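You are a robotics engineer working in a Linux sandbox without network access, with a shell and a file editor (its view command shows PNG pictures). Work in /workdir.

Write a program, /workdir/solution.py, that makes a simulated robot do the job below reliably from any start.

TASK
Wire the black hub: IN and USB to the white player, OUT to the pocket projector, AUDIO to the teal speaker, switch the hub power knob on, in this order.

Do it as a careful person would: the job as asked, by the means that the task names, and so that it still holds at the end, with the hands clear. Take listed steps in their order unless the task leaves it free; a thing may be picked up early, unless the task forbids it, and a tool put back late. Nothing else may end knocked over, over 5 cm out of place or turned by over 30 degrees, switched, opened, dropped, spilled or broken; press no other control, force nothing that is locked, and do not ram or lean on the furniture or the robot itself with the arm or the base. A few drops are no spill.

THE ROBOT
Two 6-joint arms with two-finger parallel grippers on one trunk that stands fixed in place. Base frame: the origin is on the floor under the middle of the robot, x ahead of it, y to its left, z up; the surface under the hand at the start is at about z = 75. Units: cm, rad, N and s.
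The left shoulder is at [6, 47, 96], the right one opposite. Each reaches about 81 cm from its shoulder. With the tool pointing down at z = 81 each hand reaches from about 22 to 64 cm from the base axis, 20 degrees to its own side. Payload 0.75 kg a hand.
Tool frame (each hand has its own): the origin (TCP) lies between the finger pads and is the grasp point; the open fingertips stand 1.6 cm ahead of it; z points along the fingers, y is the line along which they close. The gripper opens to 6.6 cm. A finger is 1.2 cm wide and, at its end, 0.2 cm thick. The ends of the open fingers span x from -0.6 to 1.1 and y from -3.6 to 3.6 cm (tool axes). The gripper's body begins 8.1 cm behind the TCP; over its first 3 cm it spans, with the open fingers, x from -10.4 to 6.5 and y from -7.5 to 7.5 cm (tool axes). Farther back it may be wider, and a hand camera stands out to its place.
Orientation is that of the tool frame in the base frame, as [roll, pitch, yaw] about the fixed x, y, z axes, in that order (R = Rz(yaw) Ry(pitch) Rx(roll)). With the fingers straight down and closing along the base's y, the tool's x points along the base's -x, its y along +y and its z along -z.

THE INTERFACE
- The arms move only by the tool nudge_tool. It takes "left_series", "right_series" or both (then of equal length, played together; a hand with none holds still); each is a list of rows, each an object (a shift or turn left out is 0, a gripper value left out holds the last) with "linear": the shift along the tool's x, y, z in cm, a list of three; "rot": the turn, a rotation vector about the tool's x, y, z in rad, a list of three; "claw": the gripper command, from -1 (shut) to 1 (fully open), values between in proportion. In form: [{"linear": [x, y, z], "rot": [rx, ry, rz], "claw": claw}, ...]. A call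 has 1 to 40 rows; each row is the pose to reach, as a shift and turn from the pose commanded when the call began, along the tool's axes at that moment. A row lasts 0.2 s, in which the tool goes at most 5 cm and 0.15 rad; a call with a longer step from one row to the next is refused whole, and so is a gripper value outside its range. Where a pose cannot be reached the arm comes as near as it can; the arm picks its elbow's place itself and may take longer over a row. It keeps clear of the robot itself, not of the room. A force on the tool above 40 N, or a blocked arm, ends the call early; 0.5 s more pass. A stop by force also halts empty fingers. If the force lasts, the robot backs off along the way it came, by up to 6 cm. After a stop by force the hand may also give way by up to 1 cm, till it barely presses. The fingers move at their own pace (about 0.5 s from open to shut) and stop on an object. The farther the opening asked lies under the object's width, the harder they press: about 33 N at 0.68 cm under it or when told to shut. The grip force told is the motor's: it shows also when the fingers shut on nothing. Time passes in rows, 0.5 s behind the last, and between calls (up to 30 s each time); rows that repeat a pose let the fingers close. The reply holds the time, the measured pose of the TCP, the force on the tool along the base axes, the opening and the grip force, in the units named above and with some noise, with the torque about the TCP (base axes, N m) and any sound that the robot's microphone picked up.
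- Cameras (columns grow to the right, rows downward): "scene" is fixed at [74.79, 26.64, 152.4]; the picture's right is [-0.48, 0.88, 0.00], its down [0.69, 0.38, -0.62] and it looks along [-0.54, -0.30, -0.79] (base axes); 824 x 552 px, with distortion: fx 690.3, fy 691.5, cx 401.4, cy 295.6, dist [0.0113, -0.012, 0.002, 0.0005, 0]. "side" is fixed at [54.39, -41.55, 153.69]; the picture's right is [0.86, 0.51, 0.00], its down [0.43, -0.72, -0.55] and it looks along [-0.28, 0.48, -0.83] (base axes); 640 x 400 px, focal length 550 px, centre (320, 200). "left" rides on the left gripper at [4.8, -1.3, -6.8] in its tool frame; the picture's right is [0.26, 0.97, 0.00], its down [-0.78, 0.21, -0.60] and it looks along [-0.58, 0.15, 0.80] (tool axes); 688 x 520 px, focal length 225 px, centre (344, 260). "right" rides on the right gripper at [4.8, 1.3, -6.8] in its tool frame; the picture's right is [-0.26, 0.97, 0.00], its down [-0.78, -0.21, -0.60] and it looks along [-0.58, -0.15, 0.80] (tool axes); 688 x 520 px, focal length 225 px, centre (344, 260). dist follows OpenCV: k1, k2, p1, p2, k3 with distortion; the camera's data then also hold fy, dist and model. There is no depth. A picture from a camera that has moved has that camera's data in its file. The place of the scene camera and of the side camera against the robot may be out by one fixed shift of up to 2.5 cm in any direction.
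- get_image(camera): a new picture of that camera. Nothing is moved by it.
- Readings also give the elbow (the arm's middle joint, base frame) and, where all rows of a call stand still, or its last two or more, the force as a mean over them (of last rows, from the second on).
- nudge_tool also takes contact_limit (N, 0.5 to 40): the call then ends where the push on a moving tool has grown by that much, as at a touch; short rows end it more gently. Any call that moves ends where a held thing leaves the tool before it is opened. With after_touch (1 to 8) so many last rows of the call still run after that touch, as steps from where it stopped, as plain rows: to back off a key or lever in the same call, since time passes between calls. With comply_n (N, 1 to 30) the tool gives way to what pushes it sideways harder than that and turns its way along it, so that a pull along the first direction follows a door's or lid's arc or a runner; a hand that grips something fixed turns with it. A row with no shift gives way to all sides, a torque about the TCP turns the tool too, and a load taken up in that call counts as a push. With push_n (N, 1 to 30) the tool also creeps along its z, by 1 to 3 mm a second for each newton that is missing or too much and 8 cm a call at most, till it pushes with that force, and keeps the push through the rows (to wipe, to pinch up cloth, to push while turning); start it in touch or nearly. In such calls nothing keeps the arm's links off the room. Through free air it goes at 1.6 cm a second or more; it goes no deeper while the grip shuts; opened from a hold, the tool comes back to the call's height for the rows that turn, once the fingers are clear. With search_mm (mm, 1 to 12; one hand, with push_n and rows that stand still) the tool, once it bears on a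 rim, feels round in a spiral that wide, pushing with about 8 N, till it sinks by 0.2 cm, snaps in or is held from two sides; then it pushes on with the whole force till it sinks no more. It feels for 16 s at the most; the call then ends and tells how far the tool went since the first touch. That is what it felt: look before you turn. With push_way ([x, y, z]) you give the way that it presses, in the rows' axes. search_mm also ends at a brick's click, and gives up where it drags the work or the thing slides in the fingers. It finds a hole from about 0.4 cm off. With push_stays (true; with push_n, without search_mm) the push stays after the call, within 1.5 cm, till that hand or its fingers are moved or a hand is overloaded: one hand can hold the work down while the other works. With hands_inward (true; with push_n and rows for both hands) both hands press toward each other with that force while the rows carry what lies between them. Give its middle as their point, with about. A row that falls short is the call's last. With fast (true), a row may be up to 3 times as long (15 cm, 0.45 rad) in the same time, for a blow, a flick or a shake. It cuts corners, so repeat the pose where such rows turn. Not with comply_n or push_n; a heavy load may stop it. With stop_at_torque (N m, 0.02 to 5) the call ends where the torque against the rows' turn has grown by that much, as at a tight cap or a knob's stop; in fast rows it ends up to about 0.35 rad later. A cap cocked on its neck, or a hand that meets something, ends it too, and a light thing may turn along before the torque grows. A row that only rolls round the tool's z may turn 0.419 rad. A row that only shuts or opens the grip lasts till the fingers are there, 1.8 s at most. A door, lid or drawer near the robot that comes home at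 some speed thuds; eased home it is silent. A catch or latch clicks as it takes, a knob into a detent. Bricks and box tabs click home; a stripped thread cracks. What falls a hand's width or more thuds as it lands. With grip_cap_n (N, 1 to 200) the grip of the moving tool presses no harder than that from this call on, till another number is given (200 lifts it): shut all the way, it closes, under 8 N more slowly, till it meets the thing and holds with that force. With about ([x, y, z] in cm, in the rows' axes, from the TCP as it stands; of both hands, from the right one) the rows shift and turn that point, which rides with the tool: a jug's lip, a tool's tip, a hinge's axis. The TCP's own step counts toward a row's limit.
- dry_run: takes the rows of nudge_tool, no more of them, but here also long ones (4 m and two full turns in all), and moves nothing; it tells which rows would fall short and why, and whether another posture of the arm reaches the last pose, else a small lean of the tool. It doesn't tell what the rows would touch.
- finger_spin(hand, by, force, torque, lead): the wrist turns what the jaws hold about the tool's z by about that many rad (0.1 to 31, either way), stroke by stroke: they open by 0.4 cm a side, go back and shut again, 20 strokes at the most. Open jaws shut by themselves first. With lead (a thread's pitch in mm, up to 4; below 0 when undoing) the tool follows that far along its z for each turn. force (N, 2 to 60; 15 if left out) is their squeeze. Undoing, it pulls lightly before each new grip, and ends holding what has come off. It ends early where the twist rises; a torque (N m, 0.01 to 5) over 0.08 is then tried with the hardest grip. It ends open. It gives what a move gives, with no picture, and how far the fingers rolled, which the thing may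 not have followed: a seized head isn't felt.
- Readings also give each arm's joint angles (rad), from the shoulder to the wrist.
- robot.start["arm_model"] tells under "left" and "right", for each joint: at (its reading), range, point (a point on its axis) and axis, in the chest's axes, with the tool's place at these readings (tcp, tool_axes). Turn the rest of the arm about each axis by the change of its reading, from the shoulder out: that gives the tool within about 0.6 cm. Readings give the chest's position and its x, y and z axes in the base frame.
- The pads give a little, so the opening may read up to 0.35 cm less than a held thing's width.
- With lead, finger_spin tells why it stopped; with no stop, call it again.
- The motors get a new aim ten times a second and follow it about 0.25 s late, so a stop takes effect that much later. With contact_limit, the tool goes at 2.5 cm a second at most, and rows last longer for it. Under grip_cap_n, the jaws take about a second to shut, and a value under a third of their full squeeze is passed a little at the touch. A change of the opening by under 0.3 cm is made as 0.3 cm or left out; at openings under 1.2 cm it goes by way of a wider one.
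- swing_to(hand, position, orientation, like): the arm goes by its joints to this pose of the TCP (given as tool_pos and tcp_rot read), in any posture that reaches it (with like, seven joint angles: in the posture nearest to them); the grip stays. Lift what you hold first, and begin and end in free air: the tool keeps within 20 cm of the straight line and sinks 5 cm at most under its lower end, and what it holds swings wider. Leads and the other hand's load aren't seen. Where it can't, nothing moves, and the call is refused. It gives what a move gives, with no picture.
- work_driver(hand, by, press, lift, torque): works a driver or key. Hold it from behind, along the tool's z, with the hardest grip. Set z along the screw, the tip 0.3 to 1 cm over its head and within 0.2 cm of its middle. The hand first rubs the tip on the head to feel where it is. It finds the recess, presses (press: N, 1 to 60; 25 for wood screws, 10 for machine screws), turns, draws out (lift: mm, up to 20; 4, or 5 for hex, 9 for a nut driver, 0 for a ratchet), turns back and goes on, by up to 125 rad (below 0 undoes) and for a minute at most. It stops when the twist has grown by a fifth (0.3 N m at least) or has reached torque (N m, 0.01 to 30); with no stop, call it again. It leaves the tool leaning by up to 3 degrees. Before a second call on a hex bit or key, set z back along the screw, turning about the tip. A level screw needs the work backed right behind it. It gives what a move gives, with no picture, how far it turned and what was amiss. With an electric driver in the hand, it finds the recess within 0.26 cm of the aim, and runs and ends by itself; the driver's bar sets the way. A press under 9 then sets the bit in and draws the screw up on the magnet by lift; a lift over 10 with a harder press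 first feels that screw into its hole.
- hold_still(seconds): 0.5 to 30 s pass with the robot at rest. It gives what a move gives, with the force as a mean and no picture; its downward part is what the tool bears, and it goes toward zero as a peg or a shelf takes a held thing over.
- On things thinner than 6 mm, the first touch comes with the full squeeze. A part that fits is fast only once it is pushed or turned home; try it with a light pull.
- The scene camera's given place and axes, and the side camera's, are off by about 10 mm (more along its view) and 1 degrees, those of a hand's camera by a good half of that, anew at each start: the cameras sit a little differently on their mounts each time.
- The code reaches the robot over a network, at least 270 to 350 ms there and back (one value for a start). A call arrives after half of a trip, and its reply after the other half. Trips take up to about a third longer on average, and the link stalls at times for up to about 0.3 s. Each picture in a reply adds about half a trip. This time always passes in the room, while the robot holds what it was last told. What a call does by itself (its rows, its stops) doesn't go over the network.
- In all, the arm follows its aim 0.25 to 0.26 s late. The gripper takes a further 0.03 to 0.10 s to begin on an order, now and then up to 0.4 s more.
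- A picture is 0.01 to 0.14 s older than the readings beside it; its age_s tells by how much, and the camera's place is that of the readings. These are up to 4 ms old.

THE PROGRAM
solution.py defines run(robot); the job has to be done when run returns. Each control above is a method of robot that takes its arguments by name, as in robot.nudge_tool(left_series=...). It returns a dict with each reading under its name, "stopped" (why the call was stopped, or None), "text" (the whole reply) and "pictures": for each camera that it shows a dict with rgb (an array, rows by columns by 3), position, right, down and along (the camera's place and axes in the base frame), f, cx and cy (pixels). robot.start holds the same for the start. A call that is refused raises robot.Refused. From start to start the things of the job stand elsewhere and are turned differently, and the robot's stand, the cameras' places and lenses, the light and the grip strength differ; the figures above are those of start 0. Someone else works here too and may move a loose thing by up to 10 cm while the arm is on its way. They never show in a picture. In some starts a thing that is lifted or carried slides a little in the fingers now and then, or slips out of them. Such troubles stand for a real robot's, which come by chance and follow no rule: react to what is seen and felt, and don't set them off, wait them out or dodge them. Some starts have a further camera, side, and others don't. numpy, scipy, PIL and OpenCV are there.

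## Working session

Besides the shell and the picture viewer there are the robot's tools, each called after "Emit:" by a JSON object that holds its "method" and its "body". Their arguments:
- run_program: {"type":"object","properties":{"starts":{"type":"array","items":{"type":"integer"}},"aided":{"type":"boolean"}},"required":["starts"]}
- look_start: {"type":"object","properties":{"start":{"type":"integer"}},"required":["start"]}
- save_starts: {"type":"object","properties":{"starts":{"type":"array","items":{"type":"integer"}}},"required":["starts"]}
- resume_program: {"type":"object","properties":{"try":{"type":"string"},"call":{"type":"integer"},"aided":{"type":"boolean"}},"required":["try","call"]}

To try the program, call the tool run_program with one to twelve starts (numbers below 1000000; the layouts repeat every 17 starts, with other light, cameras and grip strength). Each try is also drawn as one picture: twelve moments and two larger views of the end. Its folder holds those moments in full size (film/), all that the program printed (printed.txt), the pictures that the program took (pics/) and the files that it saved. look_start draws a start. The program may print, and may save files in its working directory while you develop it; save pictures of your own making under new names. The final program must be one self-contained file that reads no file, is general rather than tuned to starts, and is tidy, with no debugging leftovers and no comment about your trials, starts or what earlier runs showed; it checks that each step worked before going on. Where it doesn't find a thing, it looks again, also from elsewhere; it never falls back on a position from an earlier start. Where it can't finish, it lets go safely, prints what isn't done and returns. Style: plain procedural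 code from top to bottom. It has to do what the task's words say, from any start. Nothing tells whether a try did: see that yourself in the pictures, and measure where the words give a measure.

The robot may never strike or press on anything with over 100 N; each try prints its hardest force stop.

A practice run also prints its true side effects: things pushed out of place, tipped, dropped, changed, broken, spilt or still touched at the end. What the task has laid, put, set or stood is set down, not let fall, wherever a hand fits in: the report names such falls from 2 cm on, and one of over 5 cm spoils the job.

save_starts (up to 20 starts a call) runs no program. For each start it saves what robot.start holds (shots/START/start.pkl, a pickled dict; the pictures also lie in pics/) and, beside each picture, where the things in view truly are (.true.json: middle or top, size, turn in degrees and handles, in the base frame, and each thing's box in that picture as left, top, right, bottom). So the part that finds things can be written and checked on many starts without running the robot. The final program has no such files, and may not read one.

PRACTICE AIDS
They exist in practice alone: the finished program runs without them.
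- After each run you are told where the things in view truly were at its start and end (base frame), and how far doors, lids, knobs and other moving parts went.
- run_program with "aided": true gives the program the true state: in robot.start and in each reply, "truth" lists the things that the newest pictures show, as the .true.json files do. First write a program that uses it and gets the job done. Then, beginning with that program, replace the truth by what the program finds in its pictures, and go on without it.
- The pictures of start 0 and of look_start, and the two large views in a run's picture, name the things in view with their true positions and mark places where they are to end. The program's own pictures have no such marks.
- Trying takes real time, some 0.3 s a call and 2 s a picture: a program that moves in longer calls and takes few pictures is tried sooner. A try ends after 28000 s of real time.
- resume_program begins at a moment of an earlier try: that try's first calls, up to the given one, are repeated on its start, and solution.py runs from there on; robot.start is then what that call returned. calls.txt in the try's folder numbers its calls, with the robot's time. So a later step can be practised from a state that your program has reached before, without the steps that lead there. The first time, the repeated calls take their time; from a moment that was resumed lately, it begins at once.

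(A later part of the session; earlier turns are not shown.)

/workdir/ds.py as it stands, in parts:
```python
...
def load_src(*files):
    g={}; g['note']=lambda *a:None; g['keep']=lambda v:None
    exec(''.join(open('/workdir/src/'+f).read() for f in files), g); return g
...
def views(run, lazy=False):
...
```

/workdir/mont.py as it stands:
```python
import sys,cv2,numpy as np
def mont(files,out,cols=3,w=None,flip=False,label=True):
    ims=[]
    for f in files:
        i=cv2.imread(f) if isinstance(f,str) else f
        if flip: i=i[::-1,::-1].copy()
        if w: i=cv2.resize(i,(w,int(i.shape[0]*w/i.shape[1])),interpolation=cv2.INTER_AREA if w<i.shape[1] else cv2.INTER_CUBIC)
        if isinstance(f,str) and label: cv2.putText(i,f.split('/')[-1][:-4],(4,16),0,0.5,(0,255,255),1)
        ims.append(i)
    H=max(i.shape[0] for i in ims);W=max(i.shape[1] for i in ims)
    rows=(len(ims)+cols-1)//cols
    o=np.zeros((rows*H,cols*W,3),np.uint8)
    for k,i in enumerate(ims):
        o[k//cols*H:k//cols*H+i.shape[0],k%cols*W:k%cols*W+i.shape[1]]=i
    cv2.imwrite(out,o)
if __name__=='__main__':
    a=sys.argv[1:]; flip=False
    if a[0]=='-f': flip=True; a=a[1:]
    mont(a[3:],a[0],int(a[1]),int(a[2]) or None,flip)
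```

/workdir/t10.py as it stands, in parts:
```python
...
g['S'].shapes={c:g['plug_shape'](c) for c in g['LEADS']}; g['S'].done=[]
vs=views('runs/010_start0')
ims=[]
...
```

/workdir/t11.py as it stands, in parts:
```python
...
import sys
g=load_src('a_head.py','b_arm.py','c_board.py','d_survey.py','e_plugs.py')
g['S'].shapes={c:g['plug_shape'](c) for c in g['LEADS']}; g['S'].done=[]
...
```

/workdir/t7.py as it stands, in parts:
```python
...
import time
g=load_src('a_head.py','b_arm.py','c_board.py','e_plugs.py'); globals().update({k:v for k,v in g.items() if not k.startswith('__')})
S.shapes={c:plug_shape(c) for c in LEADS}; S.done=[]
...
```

```bash
cd /workdir; for s in 19 20 22 26 31 32; do echo "== $s"; grep -E "RESULT|MISS|RELOC|STOP|SLID|knob|regain|TEXT" runs/011_start$s/notes.txt | grep -v -E "snap$|a snap|stops so far" | cut -c1-150 | sed 's/RESULT //'; done | grep -v "TEXT heard: .*snap" | head -150
```

```text
== 19
65 117s red snap 21 [0.96 0.84 0.76 0.65 0.61 0.51 0.27 -0.05]
83 145s held [0.02 -0.01 -0.05] [-0.2 1.1 -0.2] 0.78 [0.13 0.04 -0.12] [0 -0.4 0.1] 0.97 SLID
102 175s red snap 24 [0.95 0.82 0.77 0.72 0.62 0.44 0.35 0.31 -0.16]
138 231s white snap 21 [0.96 0.87 0.8 0.69 0.65 0.5 0.23 -0.02]
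170 278s white NO 9 [1 0.89 0.85 0.84]
186 301s white snap 18 [0.95 0.9 0.82 0.8 0.71 0.67 0.04]
222 361s blue snap 18 [0.91 0.69 0.57 0.47 0.32 0.07 -0.11]
256 414s blue snap 15 [0.86 0.74 0.64 0.49 0.4 0.11]
291 473s green snap 18 [1.44 1.25 0.95 0.61 0.53 0.48 -0.11]
317 520s held [-0 0.02 -0.04] [0 1 0.3] 0.60 [0.26 -0.01 -0.2] [0 0.9 -0.3] 0.79 SLID
335 549s green snap 27 [1.39 1.15 1.07 0.83 0.59 0.47 0.44 -0.16 -0.21 -1.03]
340 556s MARK knob
343 564s knob left [38 -43.16 25.78] 41.89 [0]
353 584s knob left [38 -43.16 25.78] -2.37 [50.9]
363 604s knob left [38 -43.16 25.78] -38.32 [90]
373 623s knob left [38 -43.16 25.78] -39.73 [90]
383 642s knob left [38 -43.16 25.78] -37.17 [90]
393 660s knob left [38 -43.16 25.78] -39.21 [90]
403 680s knob left [38 -43.16 25.78] -39.82 [90]
    raise Trouble("the knob is not at ON")
<run_path>.Trouble: the knob is not at ON
== 20
63 118s red NO 15 [1.02 0.96 0.94 0.85 0.84 0.82]
66 121s held [0.02 0.03 0.12] [-0.1 -3.4 0.9] 0.69 [0.16 0.06 0.16] [0.7 -6.3 1] 0.87 SLID
76 136s red NO 9 [0.97 0.83 0.83 0.81]
92 161s red snap 18 [0.93 0.88 0.67 0.61 0.59 0.57 -0.02]
128 219s red snap 21 [0.94 0.86 0.82 0.71 0.56 0.47 0.3 0.04]
146 248s MISS white the plug has turned in the fingers
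182 313s white snap 21 [0.99 0.78 0.76 0.68 0.6 0.46 0.41 -0.07]
225 405s STOPPED stopped in row 5 (left hand): the force on the tool passed its limit at 42 N (the readings are from after the stop); the commanded po
225 405s TEXT stopped in row 5 (left hand): the force on the tool passed its limit at 42 N (the readings are from after the stop); the commanded pose 
225 405s white NO 30 [1.75 1.73 1.65 1.51 1.35 1.13 0.99 0.98 0.87 0.86 0.83]
228 409s regained [0.53 -2.76 -3.52 -3.06 0.91 3.19]
229 409s held [-0.01 0.03 -0.01] [-0.1 0.2 -0.8] 0.44 [-0.12 0.04 -0.23] [-0.2 6.2 -0.4] 0.68 SLID
240 427s white NO 12 [1.2 1.16 1.09 1.08 1.02]
262 463s white NO 33 [1.36 1.35 1.23 1.11 1.07 0.96 0.88 0.75 0.74 0.61 0.61 -0.25 -0.27]
266 469s MISS white the plug does not sit in player USB
== 22
63 111s red snap 15 [0.96 0.89 0.76 0.6 0.39 0.07]
98 163s red snap 18 [0.93 0.86 0.72 0.62 0.46 0.26 -0.03]
132 214s white snap 15 [0.85 0.8 0.7 0.52 0.24 0.03]
167 266s white snap 18 [0.95 0.91 0.77 0.64 0.49 0.39 0.1]
200 319s blue NO 9 [1.03 1.02 1.01 0.98]
216 342s blue snap 18 [0.98 0.82 0.74 0.72 0.5 0.46 0.06]
248 391s blue NO 9 [0.96 0.85 0.83 0.82]
265 413s blue snap 21 [0.88 0.8 0.67 0.57 0.53 0.37 0.13 -0.11]
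299 466s green snap 15 [1.29 1.03 0.75 0.52 0.37 -0]
339 529s STOPPED stopped in row 3 (right hand): the force on the tool passed its limit at 40 N (the readings are from after the stop); the commanded p
339 529s TEXT stopped in row 3 (right hand): the force on the tool passed its limit at 40 N (the readings are from after the stop); the commanded pose
339 529s green NO 33 [1.31 1.28 1.24 1.2 0.85 0.66 0.64 0.43 0.39 -0.59 -0.74 -0.69]
343 534s regained [-0.99 -3.48 -2 -1.44 -3.28 -1.15]
345 536s MARK knob
348 543s knob left [20 -43.99 48.7] 46.50 [0]
358 564s knob left [20 -43.99 48.7] -40.95 [90]
368 581s knob left [20 -43.99 48.7] -39.30 [90]
378 598s knob left [20 -43.99 48.7] -40.11 [90]
388 615s knob left [20 -43.99 48.7] -39.06 [90]
398 632s knob left [20 -43.99 48.7] -39.24 [90]
408 649s knob left [20 -43.99 48.7] -39.71 [90]
    raise Trouble("the knob is not at ON")
<run_path>.Trouble: the knob is not at ON
== 26
51 95s held [0.01 0.02 -0.04] [0.4 0.7 -0] 0.63 [0.16 0.07 -0.16] [0.1 -0.6 0.2] 0.83 SLID
65 115s red NO 9 [1.04 0.99 0.99 0.98]
68 118s held [0 -0.03 0.02] [-0.1 -0.4 -0.2] 0.15 [0.24 -0.08 -0.06] [-0 13.5 -1.4] 0.35 SLID
78 134s red NO 9 [1.59 1.59 1.59 1.59]
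81 137s MISS red the plug has turned in the fingers
118 197s red snap 18 [0.9 0.81 0.71 0.66 0.53 0.41 0.18]
136 223s held [-0.01 -0.01 0.04] [-0.7 -1 -0.9] 0.73 [-0.25 -0.06 0.16] [-1.8 0.9 -0.1] 0.91 SLID
154 248s red snap 21 [0.92 0.82 0.65 0.62 0.51 0.3 0.21 0.01]
172 276s MISS white the plug has turned in the fingers
174 282s STOPPED stopped in row 10 (left hand): the held thing left the tool; the commanded pose is now the measured one
174 282s TEXT stopped in row 10 (left hand): the held thing left the tool; the commanded pose is now the measured one
177 286s regained [-0.24 -3.29 -0.89 -0.72 -0.14 0.65]
182 302s MISS white the plug is not where it was
189 323s MISS white the plug is not where it was
196 345s MISS white the plug is not where it was
203 367s MISS white the plug is not where it was
210 388s MISS white the plug is not where it was
217 410s MISS white the plug is not where it was
224 432s MISS white the plug is not where it was
231 453s MISS white the plug is not where it was
238 474s MISS white the plug is not where it was
== 31
65 122s red snap 18 [0.91 0.79 0.63 0.56 0.53 0.53 -0.06]
100 182s red snap 15 [0.96 0.84 0.68 0.55 0.4 -0.01]
134 235s white snap 15 [0.93 0.8 0.69 0.57 0.36 0.01]
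169 289s white snap 18 [0.94 0.88 0.77 0.63 0.48 0.22 -0.05]
185 318s MISS blue the fingers closed to 1.08 cm
217 371s blue snap 15 [0.89 0.68 0.62 0.41 0.13 -0.07]
252 427s blue snap 18 [0.94 0.85 0.82 0.69 0.57 0.39 0.06]
286 483s green snap 15 [1.49 1.25 0.96 0.6 0.37 -0.03]
325 548s green snap 30 [1.38 1.35 1.32 1.26 1.05 0.78 0.69 0.68 0.18 0.13 -0.54]
330 554s MARK knob
332 558s knob right [38 42.24 34.38] 38.49 [0]
342 578s knob right [38 42.24 34.38] -23.94 [69.7]
352 598s knob right [38 42.24 34.38] -42.48 [90]
== 32
64 113s red snap 18 [0.94 0.81 0.68 0.65 0.63 0.62 0.05]
82 140s held [0.02 0.01 -0.03] [0.3 0.9 0.6] 0.71 [0.22 0.07 -0.13] [0.2 -1.6 0.2] 0.95 SLID
100 166s red snap 21 [0.83 0.7 0.65 0.43 0.34 0.2 0.01 -0.15]
132 217s white NO 9 [1.04 0.93 0.92 0.92]
149 240s white snap 21 [1.03 0.89 0.85 0.73 0.7 0.56 0.29 0.03]
185 297s white snap 21 [1.01 0.91 0.82 0.67 0.51 0.42 0.4 -0]
221 356s blue snap 18 [0.87 0.81 0.64 0.63 0.61 0.59 -0.06]
228 365s RELOCATE {'hand': 'right', 'tilt': np.float64(0.4363323129985824), 'lean': 0, 'back': 1.5, 'reversed': False} [-10 -7.5 0.6] 0
246 397s TEXT heard: thud
277 447s blue snap 18 [0.91 0.72 0.68 0.59 0.49 0.47 -0.14]
310 501s green NO 9 [1.59 1.3 1.29 1.27]
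327 526s green snap 21 [1.28 1.15 1 0.72 0.6 0.47 0.43 -0.2]
365 585s green snap 27 [1.43 1.42 1.33 1.29 1.04 0.72 0.69 0.15 0.1 -0.59]
370 591s MARK knob
373 599s knob left [26 -36.67 48.7] 37.68 [0]
383 620s knob left [26 -36.67 48.7] -34.31 [86]
393 637s knob left [26 -36.67 48.7] -39.80 [90]
403 654s knob left [26 -36.67 48.7] -41.71 [90]
```

View /workdir/runs/011_start20/film.png

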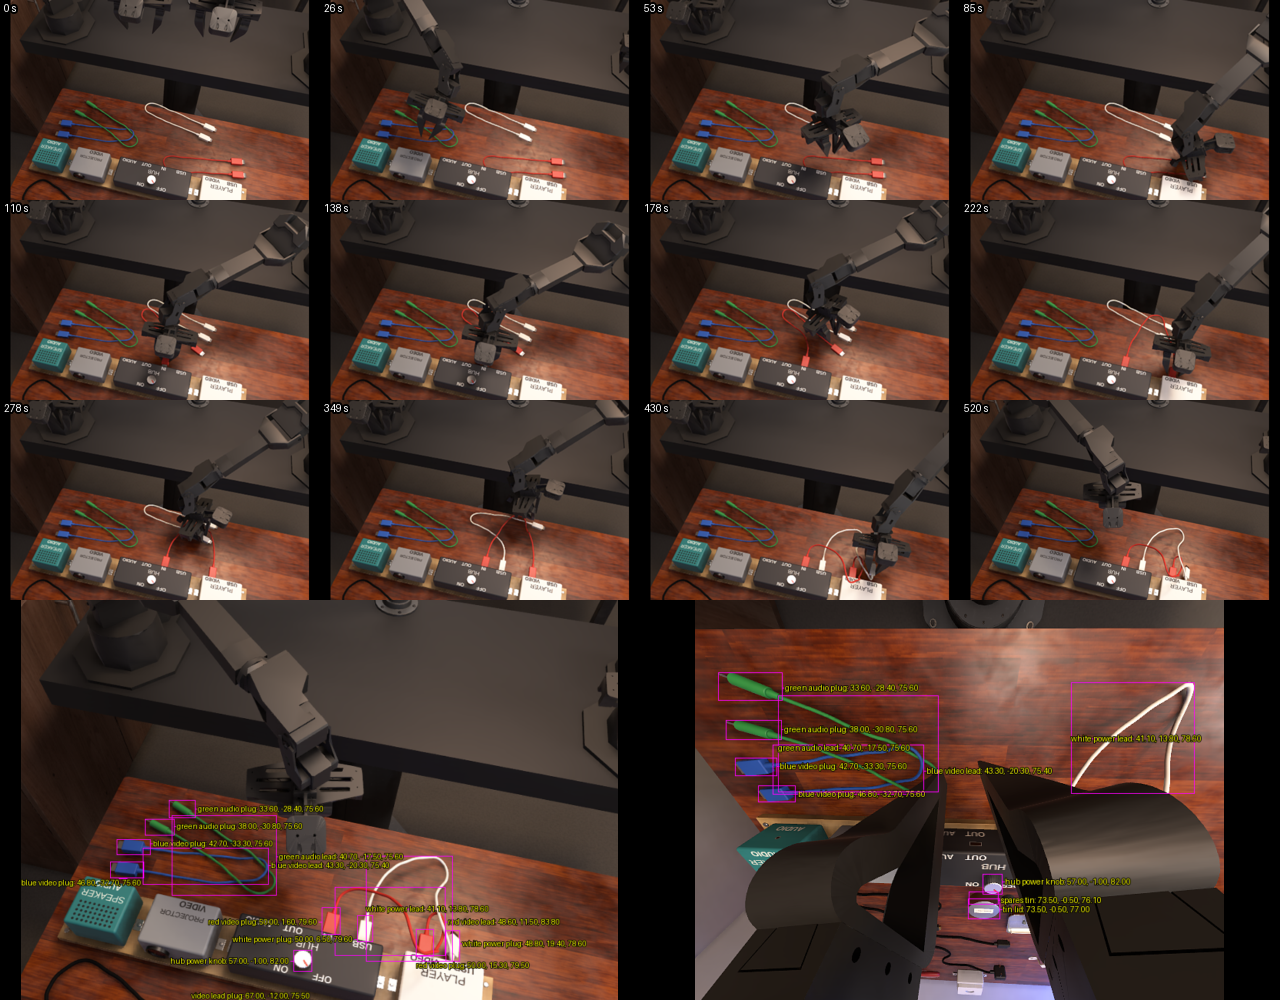

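```bash
cd /workdir && cat > pv.py <<'EOF'
# pv.py run cols width n1 n2 ...  (views by call number; a-b ranges)
import sys
from ds import *
from mont import mont
run='runs/'+sys.argv[1]; vs=views(run,True); sel=[]
for a in sys.argv[4:]:
    lo,hi=(map(int,a.split('-')) if '-' in a else (int(a),int(a)))
    sel+=[v for v in vs if lo<=v.n<=hi]
ims=[]
for v in sel:
    im=cv2.imread(v.file)[40:400,130:560][::-1,::-1].copy() if not os.environ.get('FULL') else cv2.imread(v.file)[::-1,::-1].copy()
    cv2.putText(im,'%d %s'%(v.n,v.tag),(4,20),0,0.7,(0,255,255),2); ims.append(im)
mont(ims,'v/a.png',int(sys.argv[2]),int(sys.argv[3]) or None); print(len(ims))
EOF
python3 pv.py 011_start20 4 340 132-146 186-229; grep -v -E "register|s off |glide|press|stops so far" runs/011_start20/notes.txt | awk '$1>=132 && $1<=229' | cut -c1-170
```

```text
17
132 224s seated player VIDEO [0.01 0.03 -0.03] [-0.35 0.34 0.03] 0.90 || est-true [0.26 0.03 -0.02] yaw 0 tilt 90
133 226s MARK white
135 229s search white [([-14.3, 14.3, 0.5], 74, 0.78), ([-18.4, 15.5, 0.5], 76, 0.74)]
135 229s PLAN white hub USB left [25 0] 1.50
137 236s near [-14.15 14.72 0.56] 72.94 0.71 moved [0.18 0.4 0.01] || est-true [0.33 0.44 0.05] yaw 73 tilt 90
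142 243s down [-14.23 14.36 0.52] 0.67 || est-true [0.15 0.09 0.03] yaw 72 tilt 90
144 245s gripped 1.60 prior [-0.68 0 2.01] fit [-0.64 -0.07 1.99] [-0.26 -0.03 0.45] 0.61 || est-true [0.21 0.02 -0.05] yaw 73 tilt 90
146 248s held [0 0.01 0] [0 -0.2 -0] 0.30 [0.27 0.01 -0.06] [-0.1 0.5 -0.1] 0.35 
146 248s MISS white the plug has turned in the fingers
151 258s MARK white
153 263s search white [([-13.7, 14.4, 0.6], 72, 0.85), ([-19.5, 15.8, 0.5], 81, 0.77)]
153 263s PLAN white hub USB left [25 0] 2.10
155 270s near [-13.7 14.47 0.56] 71.95 0.79 moved [0 0.05 0] || est-true [0.16 0.11 0.05] yaw 72 tilt 90
160 278s down [-13.73 14.48 0.55] 0.62 || est-true [0.13 0.11 0.03] yaw 72 tilt 90
162 280s gripped 1.60 prior [-1.54 -0 2.14] fit [-1.57 -0.06 2.15] [-0.11 -0.05 0.26] 0.52 || est-true [0.24 0.14 -0.05] yaw 72 tilt 90
164 283s held [0 0.01 0.05] [0 -1.1 0.1] 0.55 [-0.04 0.02 0.08] [0.2 -2.3 0.2] 0.55 
166 288s held [-0.02 0.03 0.05] [-0 -1.7 -0.2] 0.79 [0 0.03 0.06] [0.1 -2.9 -0.4] 0.80 
168 290s held [-0.01 0.03 0.04] [-0 -1.2 0.1] 0.75 [0.09 0.05 0.01] [0.4 -3.1 -0.2] 0.80 
182 313s TEXT heard: snap
182 313s RESULT white snap 21 [0.99 0.78 0.76 0.68 0.6 0.46 0.41 -0.07]
186 318s seated hub USB [0.04 0.01 0.07] [-0.57 -1.65 -0.46] 0.88 || est-true [0.29 0.02 -0.08] yaw 0 tilt 88
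187 320s MARK white
189 323s search white [([-19.7, 18.1, 0.5], 80, 0.87), ([-15.4, -4.8, 0.6], -110, 0.4)]
189 323s PLAN white player USB left [25 0] 1.50
191 330s near [-20.15 15.5 0.54] -99.37 0.66 moved [-0.48 -2.62 -0.01] || est-true [0.34 0.83 0.04] yaw 80 tilt 90
193 339s near [-19.67 18.02 0.56] 80.09 0.85 moved [0.47 2.52 0.02] || est-true [0.22 -0.1 0.07] yaw 80 tilt 90
195 349s near [-20.34 14.3 0.55] -99.39 0.59 moved [-0.67 -3.72 -0.01] || est-true [0.14 -0.37 0.05] yaw 80 tilt 90
200 363s down [-20.22 14.65 0.59] 0.76 || est-true [0.28 -0.02 0.07] yaw 80 tilt 90
202 365s gripped 1.60 prior [-0.45 -0 1.88] fit [-0.51 -0.05 1.91] [-0.17 -0.09 -0.02] 0.70 || est-true [0.27 -0.01 -0.05] yaw 81 tilt 90
204 368s held [0.01 0.02 0.01] [0.2 -0.5 0.2] 0.72 [0.08 0.02 -0.01] [-0 -1.3 0.1] 0.72 
206 373s held [-0 0 -0.03] [0 1.1 0.2] 0.50 [0.06 0.02 -0.08] [-0.2 1.7 0.6] 0.56 
208 376s held [-0 0 0.01] [-0.2 -0.2 -0.1] 0.69 [-0.02 0 0.02] [-0.2 -0.1 -0.1] 0.68 
225 405s STOPPED stopped in row 5 (left hand): the force on the tool passed its limit at 42 N (the readings are from after the stop); the commanded pose is now the measur
225 405s TEXT stopped in row 5 (left hand): the force on the tool passed its limit at 42 N (the readings are from after the stop); the commanded pose is now the measured 
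225 405s RESULT white NO 30 [1.75 1.73 1.65 1.51 1.35 1.13 0.99 0.98 0.87 0.86 0.83]
228 409s regained [0.53 -2.76 -3.52 -3.06 0.91 3.19]
229 409s held [-0.01 0.03 -0.01] [-0.1 0.2 -0.8] 0.44 [-0.12 0.04 -0.23] [-0.2 6.2 -0.4] 0.68 SLID
```

View /workdir/v/a.png

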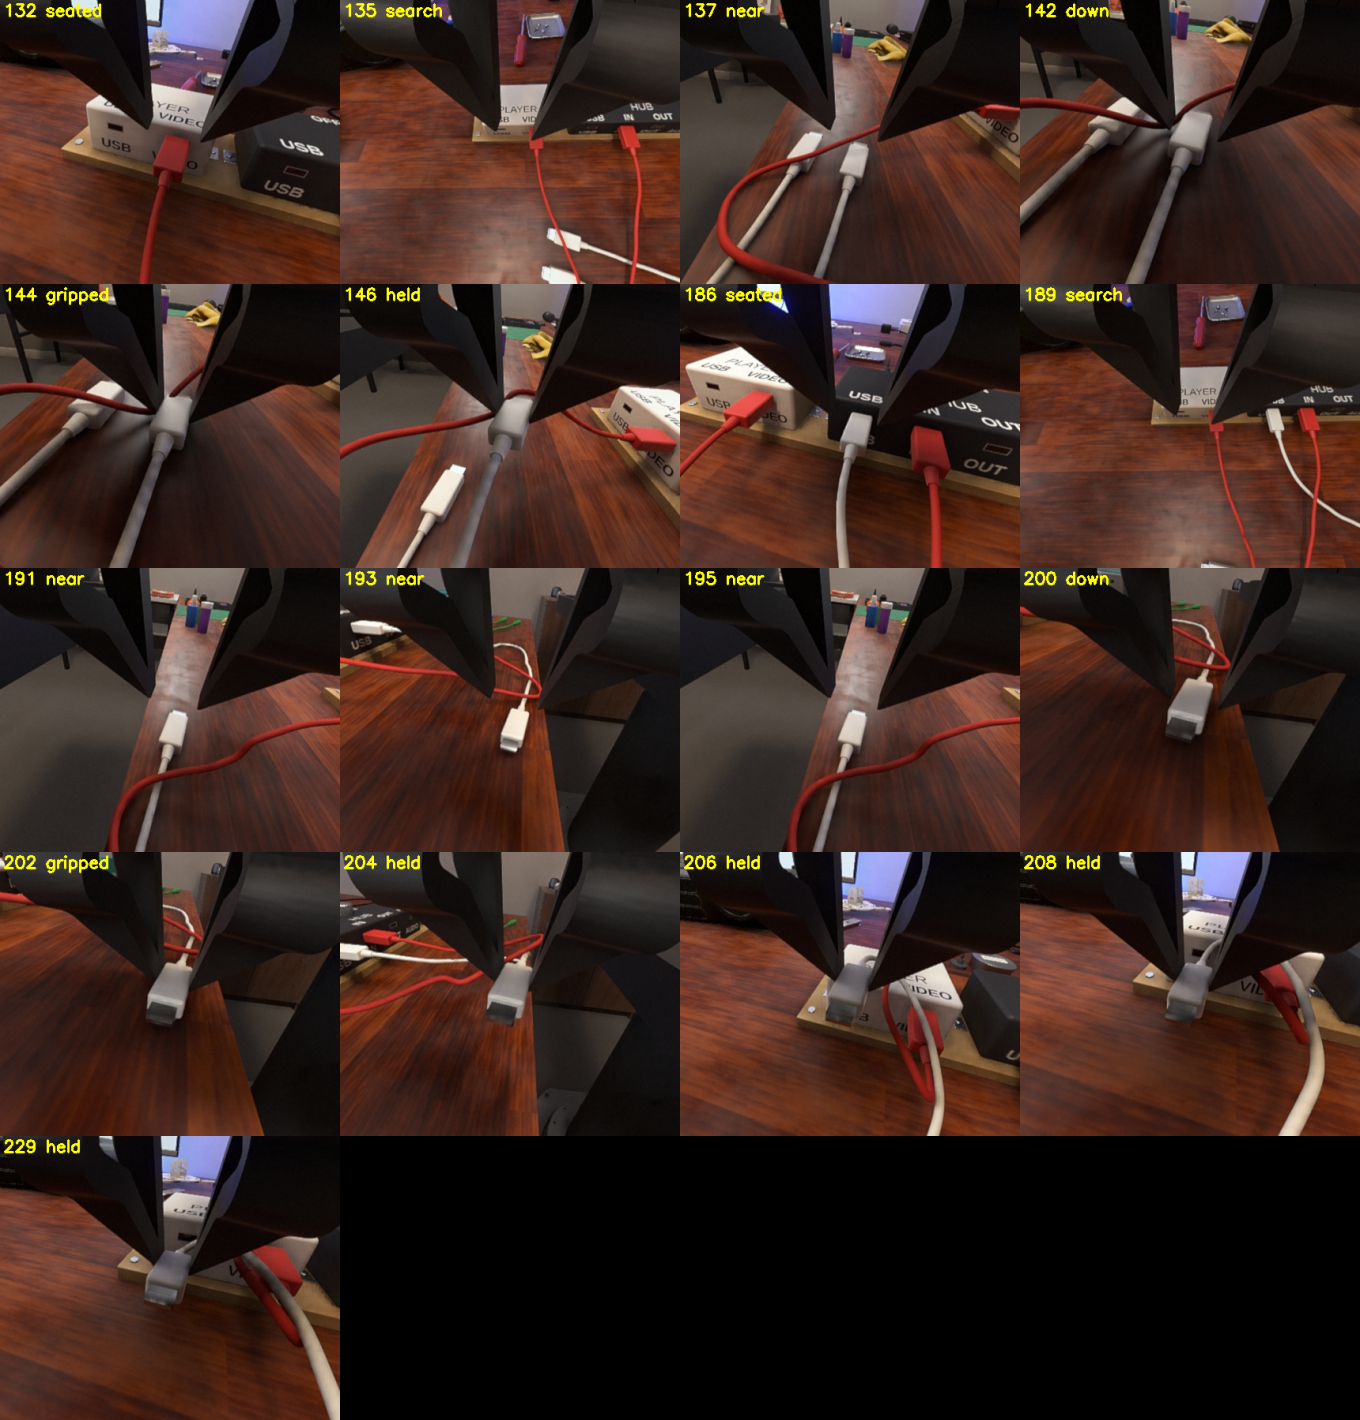

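```bash
cd /workdir && python3 pv.py 011_start26 5 280 36-90 158-189; grep -v -E "register|s off |glide|stops so far" runs/011_start26/notes.txt | awk '($1>=36 && $1<=81) || ($1>=158 && $1<=189)' | cut -c1-150
```

```text
23
38 69s fit left 16 [46.91 8.04 75.04 -0.01] [-0.47 0.27 -0.78 4.26 -0.45 2.25] [-0.55 0.09 -0.44] [-0.4 -0.03 -0.09]
38 69s MARK red
40 72s search red [([-8.8, 17.1, 0.6], 83, 0.94), ([-4.7, 16.6, 0.6], 83, 0.86)]
40 72s PLAN red hub IN left [25 0] 1.50
42 79s near [-4.65 16.74 0.52] 83.51 0.88 moved [0.01 0.14 -0.07] || est-true [0.15 0.1 -0.04] yaw 83 tilt 90
47 86s down [-4.64 16.78 0.55] 0.81 || est-true [0.16 0.14 -0.05] yaw 83 tilt 90
49 92s gripped 2.08 prior [-0.91 0 1.81] fit [-1.1 -0.07 1.9] [0.04 0.06 -0.36] 0.71 || est-true [0.18 0.12 -0] yaw 83 tilt 90
51 95s held [0.01 0.02 -0.04] [0.4 0.7 -0] 0.63 [0.16 0.07 -0.16] [0.1 -0.6 0.2] 0.83 SLID
53 99s held [0 -0.01 0.02] [-0.2 -0.3 -0.2] 0.86 [-0.11 -0.02 0.09] [0 1.4 0.3] 0.95 
55 102s held [0 0 0.07] [-0.1 -1.6 -0] 0.91 [-0.11 -0.02 0.13] [0.2 -0.1 0.4] 0.92 
62 111s press 0 0.00 [-1.04 -0.03 -0.01] F [-1 2 1]
63 113s press 3 0.00 [-0.99 0.18 -0.03] F [-8 4 3]
64 114s press 6 0.00 [-0.99 0.16 -0.03] F [-13 5 3]
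65 115s press 9 0.00 [-0.98 0.14 -0.03] F [-16 4 3]
65 115s RESULT red NO 9 [1.04 0.99 0.99 0.98]
68 118s held [0 -0.03 0.02] [-0.1 -0.4 -0.2] 0.15 [0.24 -0.08 -0.06] [-0 13.5 -1.4] 0.35 SLID
75 130s press 0 0.00 [-1.59 -0.2 -0.56] F [-5 3 0]
76 131s press 3 0.00 [-1.59 -0.21 -0.56] F [-7 2 -0]
77 133s press 6 0.00 [-1.59 -0.2 -0.55] F [-9 2 -2]
78 134s press 9 0.00 [-1.59 -0.22 -0.55] F [-12 1 -1]
78 134s RESULT red NO 9 [1.59 1.59 1.59 1.59]
81 137s held [-0.01 0.16 -0.04] [0.1 0.9 0.4] 0.25 [-0.03 0.17 -0.24] [0.2 3.2 0.8] 0.29 
81 137s MISS red the plug has turned in the fingers
158 252s seated player VIDEO [0.07 0.08 -0.03] [0.19 0.76 0.57] 0.81 || est-true [0.32 0.06 -0.01] yaw 0 tilt 90
159 254s MARK white
161 257s search white [([-3.4, 16.7, 0.5], 79, 0.67)]
161 257s PLAN white hub USB left [30 0] 1.50
163 264s near [-3.44 16.78 0.53] 79.85 0.67 moved [-0.03 0.04 -0.01] || est-true [0.26 0.05 0.04] yaw 80 tilt 90
168 271s down [-3.39 16.85 0.57] 0.54 || est-true [0.28 0.13 0.04] yaw 80 tilt 90
170 273s gripped 1.60 prior [-1.09 0 3.02] fit [-1.28 0.11 3.13] [0.16 -0.05 2.11] 0.46 || est-true [0.26 0.2 0.05] yaw 84 tilt 90
172 276s held [0 0.09 0.01] [0.1 -0.1 0.2] 0.31 [-0.36 0.08 0.57] [-0.2 -6.4 -0] 0.36 
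172 276s MISS white the plug has turned in the fingers
174 282s STOPPED stopped in row 10 (left hand): the held thing left the tool; the commanded pose is now the measured one
174 282s TEXT stopped in row 10 (left hand): the held thing left the tool; the commanded pose is now the measured one
177 286s regained [-0.24 -3.29 -0.89 -0.72 -0.14 0.65]
178 288s MARK white
180 293s search white [([-11.4, 16.5, 0.6], 150, 0.57)]
180 293s PLAN white hub USB left [18 20.05] 2.10
182 302s MISS white the plug is not where it was
185 308s MARK white
187 315s search white [([-11.4, 16.6, 0.6], 149, 0.62)]
187 315s PLAN white hub USB left [10 10.31] 1.10
189 323s MISS white the plug is not where it was
```

View /workdir/v/a.png

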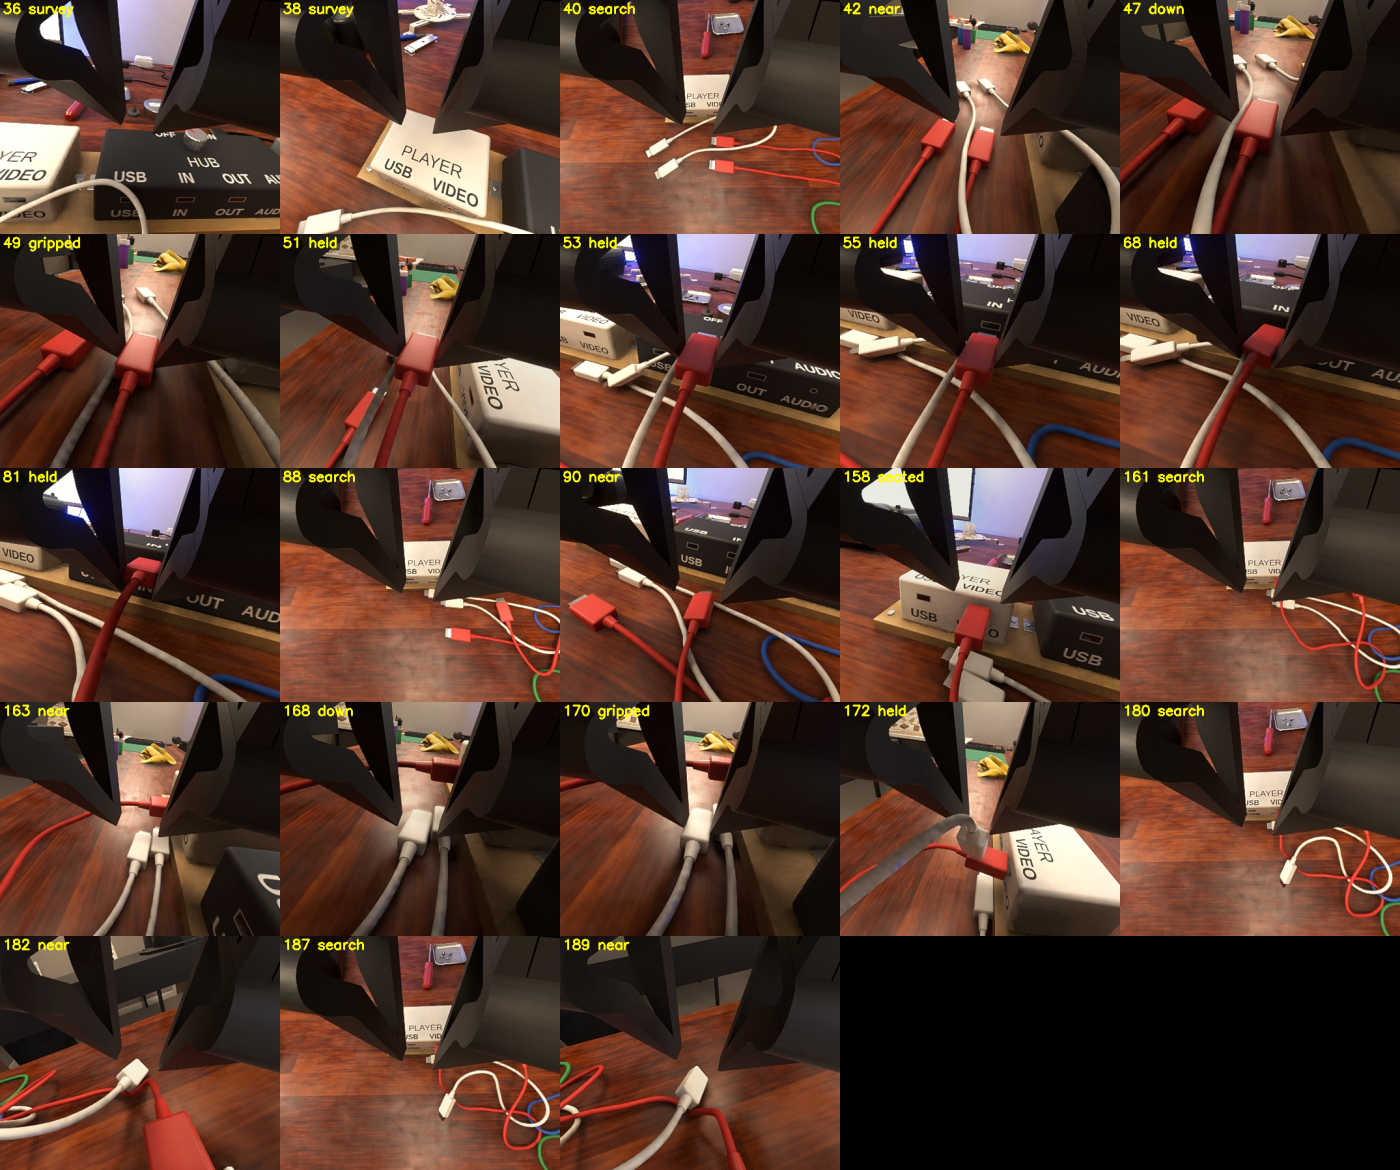

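```bash
cd /workdir && python3 pv.py 011_start31 5 280 175-205 312-330; for s in 22 31 32; do grep -E "press|held|gripped|seated|glide 1.45" runs/011_start$s/notes.txt | tail -19 | cut -d' ' -f3- | cut -c1-110; echo; done; grep -v -E "register|s off |glide|stops so far|press" runs/011_start31/notes.txt | awk '($1>=175 && $1<=205)' | cut -c1-150; grep -h gripped runs/011*/notes.txt | awk '{printf "%s ",$4}'
```

```text
11
seated hub AUDIO [0 0.02 0.05] [-0.05 -1.26 0.87] 0.97 || est-true [0.3 -0.01 0.02] yaw 1 tilt 90
gripped 1.04 prior [-0.73 0 1.88] fit [-0.77 0.05 1.89] [0.01 -0.19 -1] 0.87 || est-true [0.2 -0.05 0] yaw -81
held [0 0.01 -0.01] [-0 0.1 0.1] 0.81 [0.1 -0.01 -0.05] [-0 -1.5 0.2] 0.81 
held [0.01 0.02 -0.01] [-0 0.5 0.1] 0.68 [0.19 -0.01 -0.1] [-0 -1 0.2] 0.72 
held [0.03 0.02 0.02] [-0 0.2 0.1] 0.60 [0.3 -0.02 -0.1] [-0.1 -3 0.5] 0.75 
glide 1.45 [0.12 -0.05 0.07] [0.01 -0.18 -0.03]
press 0 0.00 [-1.31 -0.03 -0.02] F [-2 -0 1]
press 3 0.00 [-1.28 0 -0.03] F [-5 -1 -0]
press 6 0.00 [-1.24 0.03 -0.09] F [-8 0 -1]
press 9 0.00 [-1.2 0.02 -0.11] F [-12 -1 -2]
press 12 0.00 [-0.85 0.03 0.02] F [-11 1 -3]
press 15 0.00 [-0.66 0.03 0.04] F [-17 -1 -1]
press 18 0.00 [-0.64 0.03 0.03] F [-24 -1 -2]
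press 21 0.03 [-0.43 0.07 -0.03] F [-18 2 -10]
press 24 0.00 [-0.39 0.07 -0.04] F [-26 2 -6]
press 27 0.03 [0.59 0.03 0.21] F [-16 3 -10]
press 30 0.00 [0.74 0.05 0.15] F [-37 -1 -2]
press 33 0.00 [0.69 0.03 0.23] F [-41 -3 1]
seated speaker AUDIO [-0.25 0.04 -0.03] [-0.01 0.88 0.4] 0.96 || est-true [0.25 -0 -0.01] yaw 1 tilt 89

press 15 0.00 [0.03 -0.03 0.04] F [-17 -2 -3]
seated hub AUDIO [0.04 0.01 0.09] [-0.05 -2.62 0.86] 1.00 || est-true [0.24 -0.01 0.02] yaw 0 tilt 89
gripped 1.04 prior [-0.77 -0 1.7] fit [-0.72 -0.05 1.68] [0.01 0.13 -0.29] 0.87 || est-true [0.25 -0.05 -0] ya
held [0.01 0 -0.02] [-0 0.6 0.1] 0.87 [0.17 -0.02 -0.1] [-0 -1.6 0.4] 0.91 
held [0.01 0.01 -0.03] [-0 0.7 0.1] 0.70 [0.23 -0.01 -0.14] [0 -1.6 0.2] 0.84 
held [0.02 0 -0.01] [-0 0.6 -0] 0.76 [0.25 -0.02 -0.12] [0 -2 0.2] 0.88 
glide 1.45 [0.05 0.04 0.04] [0.21 -0.17 0.1]
press 0 0.00 [-1.38 0.04 0.05] F [-0 -0 1]
press 3 0.00 [-1.35 -0.07 0.04] F [-3 -0 1]
press 6 0.00 [-1.32 -0.03 0.04] F [-5 0 -1]
press 9 0.00 [-1.26 -0 0.07] F [-7 1 -1]
press 12 0.00 [-1.05 0 0.12] F [-8 1 -4]
press 15 0.00 [-0.78 0 0.24] F [-13 0 -4]
press 18 0.00 [-0.69 0.01 0.22] F [-23 -1 -0]
press 21 0.00 [-0.68 0 0.22] F [-26 -1 -1]
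press 24 0.03 [-0.18 0.04 0.16] F [-19 1 -7]
press 27 0.00 [-0.13 0.05 0.19] F [-31 0 -4]
press 30 0.03 [0.54 0.04 0.28] F [-26 1 -3]
seated speaker AUDIO [0.06 0.05 -0.01] [0.03 -0.04 -0.49] 0.97 || est-true [0.36 0.03 -0.01] yaw 0 tilt 89

press 18 0.00 [-0.43 0.02 0.1] F [-21 -6 -1]
press 21 0.03 [0.2 -0.03 -0] F [-17 -3 -7]
seated hub AUDIO [0.09 -0.02 0.02] [0.03 -0.31 0.92] 0.98 || est-true [0.29 -0.05 0.01] yaw 1 tilt 89
gripped 1.08 prior [-1.07 -0 1.79] fit [-1.06 0.02 1.78] [0.02 -0.12 0.46] 0.80 || est-true [0.19 0.13 0] yaw 
held [0.02 0.03 0.01] [0 -0.3 0.2] 0.79 [0.09 0.02 -0.02] [-0 -1.6 0.6] 0.80 
held [0.02 0.02 0.02] [0 -0.4 -0.1] 0.74 [0.12 -0 -0.02] [0 -1.2 0.1] 0.77 
held [0.02 0.01 0.02] [0 -0.5 -0.2] 0.70 [0.12 -0.01 -0.02] [-0 -1.7 0.1] 0.71 
glide 1.45 [0.02 -0.15 -0.1] [0.29 -0.17 0.17]
press 0 0.00 [-1.43 -0.13 -0.1] F [-2 -0 0]
press 3 0.00 [-1.42 -0.12 -0.1] F [-4 -1 1]
press 6 0.00 [-1.33 -0.04 -0.02] F [-6 1 0]
press 9 0.00 [-1.29 0.02 0.02] F [-9 0 -3]
press 12 0.00 [-1.04 0.04 0.07] F [-7 2 -5]
press 15 0.00 [-0.72 0.02 0.13] F [-13 1 -4]
press 18 0.00 [-0.69 0.03 0.12] F [-20 -1 -3]
press 21 0.03 [-0.15 0.03 0.1] F [-13 3 -10]
press 24 0.00 [-0.1 0.05 0.08] F [-25 0 -6]
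press 27 0.03 [0.59 0.04 0.11] F [-18 4 -6]
seated speaker AUDIO [-0.11 0.04 -0.03] [-0.04 0.11 -0.28] 1.00 || est-true [0.09 0.01 -0.02] yaw 0 tilt 90

177 302s search blue [([-10.8, -23.8, 0.6], -92, 1.0), ([-7.1, -22.7, 0.6], -64, 1.0)]
177 302s PLAN blue hub OUT right [25 0] 1.50
179 308s near [-7.07 -22.74 0.58] -63.82 1.00 moved [0.01 -0 -0.02] || est-true [0.25 0.03 -0] yaw -64 tilt 90
184 316s down [-6.74 -22.64 0.55] 0.54 || est-true [0.1 -0.36 -0.52] yaw -62 tilt 90
185 318s MISS blue the fingers closed to 1.08 cm
188 323s MARK blue
190 328s search blue [([-7.6, -21.0, 0.6], -64, 1.0), ([-11.8, -22.9, 0.6], -93, 1.0)]
190 328s PLAN blue hub OUT right [25 0] 2.10
192 334s near [-7.59 -21.09 0.67] -64.14 1.00 moved [-0 -0.06 0.07] || est-true [0.25 -0.02 -0.06] yaw 116 tilt 92
197 341s down [-7.57 -21.09 0.69] 1.00 || est-true [0.27 -0.02 -0.06] yaw 116 tilt 92
199 343s gripped 1.87 prior [-1.47 0 2.27] fit [-1.5 -0.05 2.27] [-0.03 -0.3 0.05] 0.88 || est-true [0.22 -0.07 -0.1] yaw 116 tilt 92
201 346s held [0.01 0.01 0.04] [0 -0.9 0.1] 0.93 [0.04 0 0.03] [0.1 -1.4 0.1] 0.91 
203 350s held [-0 -0 0.07] [0 -1.6 -0.1] 0.90 [-0.01 0.02 0.2] [0.1 -4.7 0.5] 0.83 
205 353s held [0.02 0 0.11] [0.1 -2.3 -0.1] 0.83 [0.05 0 0.16] [0.3 -4.2 0.1] 0.92 
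1.89 1.89 1.59 1.59 1.89 1.89 1.03 1.03 1.96 1.88 1.60 1.60 1.60 1.89 1.89 1.58 1.58 1.89 1.89 1.06 1.04 2.08 1.89 1.92 1.60 1.93 1.87 1.58 1.58 1.87 1.87 1.04 1.04 1.92 1.89 1.59 1.59 1.92 1.89 1.92 1.05 1.08 
```

View /workdir/v/a.png

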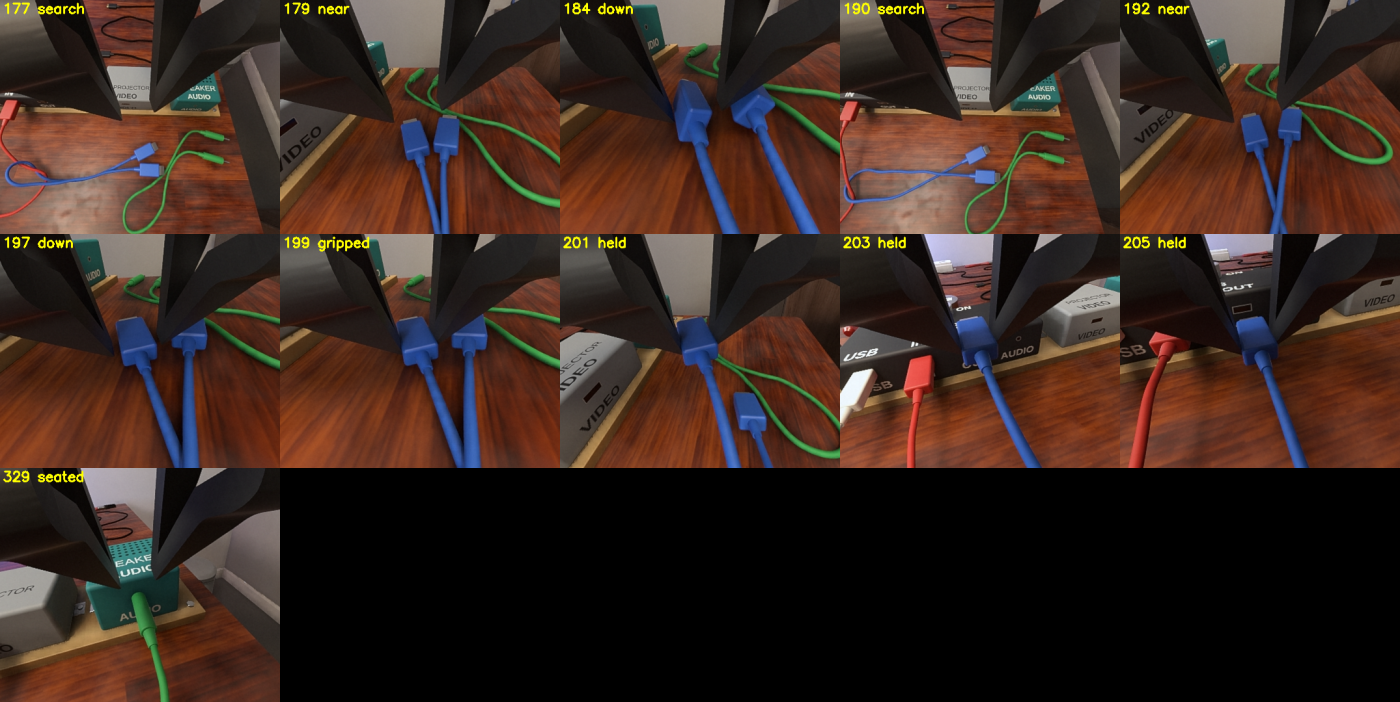

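```bash
cd /workdir && cat > t13.py <<'EOF'
from ds import *
from mont import mont
g=load_src('a_head.py','b_arm.py','c_board.py','d_survey.py','e_plugs.py')
ims=[]
for run in ['runs/010_start0','runs/011_start19','runs/011_start22','runs/011_start31','runs/011_start32']:
    vs=[v for v in views(run,True) if v.tag=='knob']
    for v in (vs[0],vs[-1]):
        rgb=cv2.imread(v.file)
        a=np.linspace(2.2,-2.2,240)
        P=np.stack(np.meshgrid(5.1+a,a,[7.8],indexing='ij'),-1)[:,:,0]
        px=np.float32(g['project'](v,P))
        im=cv2.remap(rgb,px[...,0],px[...,1],cv2.INTER_CUBIC)
        cv2.circle(im,(120,120),int(1.2/4.4*240),(0,255,0),1); cv2.circle(im,(120,120),2,(0,255,0),-1)
        cv2.putText(im,run[-2:]+' '+v.hand[0]+str(v.p.round(0)),(2,14),0,0.45,(0,255,255),1)
        ims.append(im)
mont(ims[::2]+ims[1::2],'v/a.png',5)
EOF
python3 t13.py
```

```text
(no output)
```

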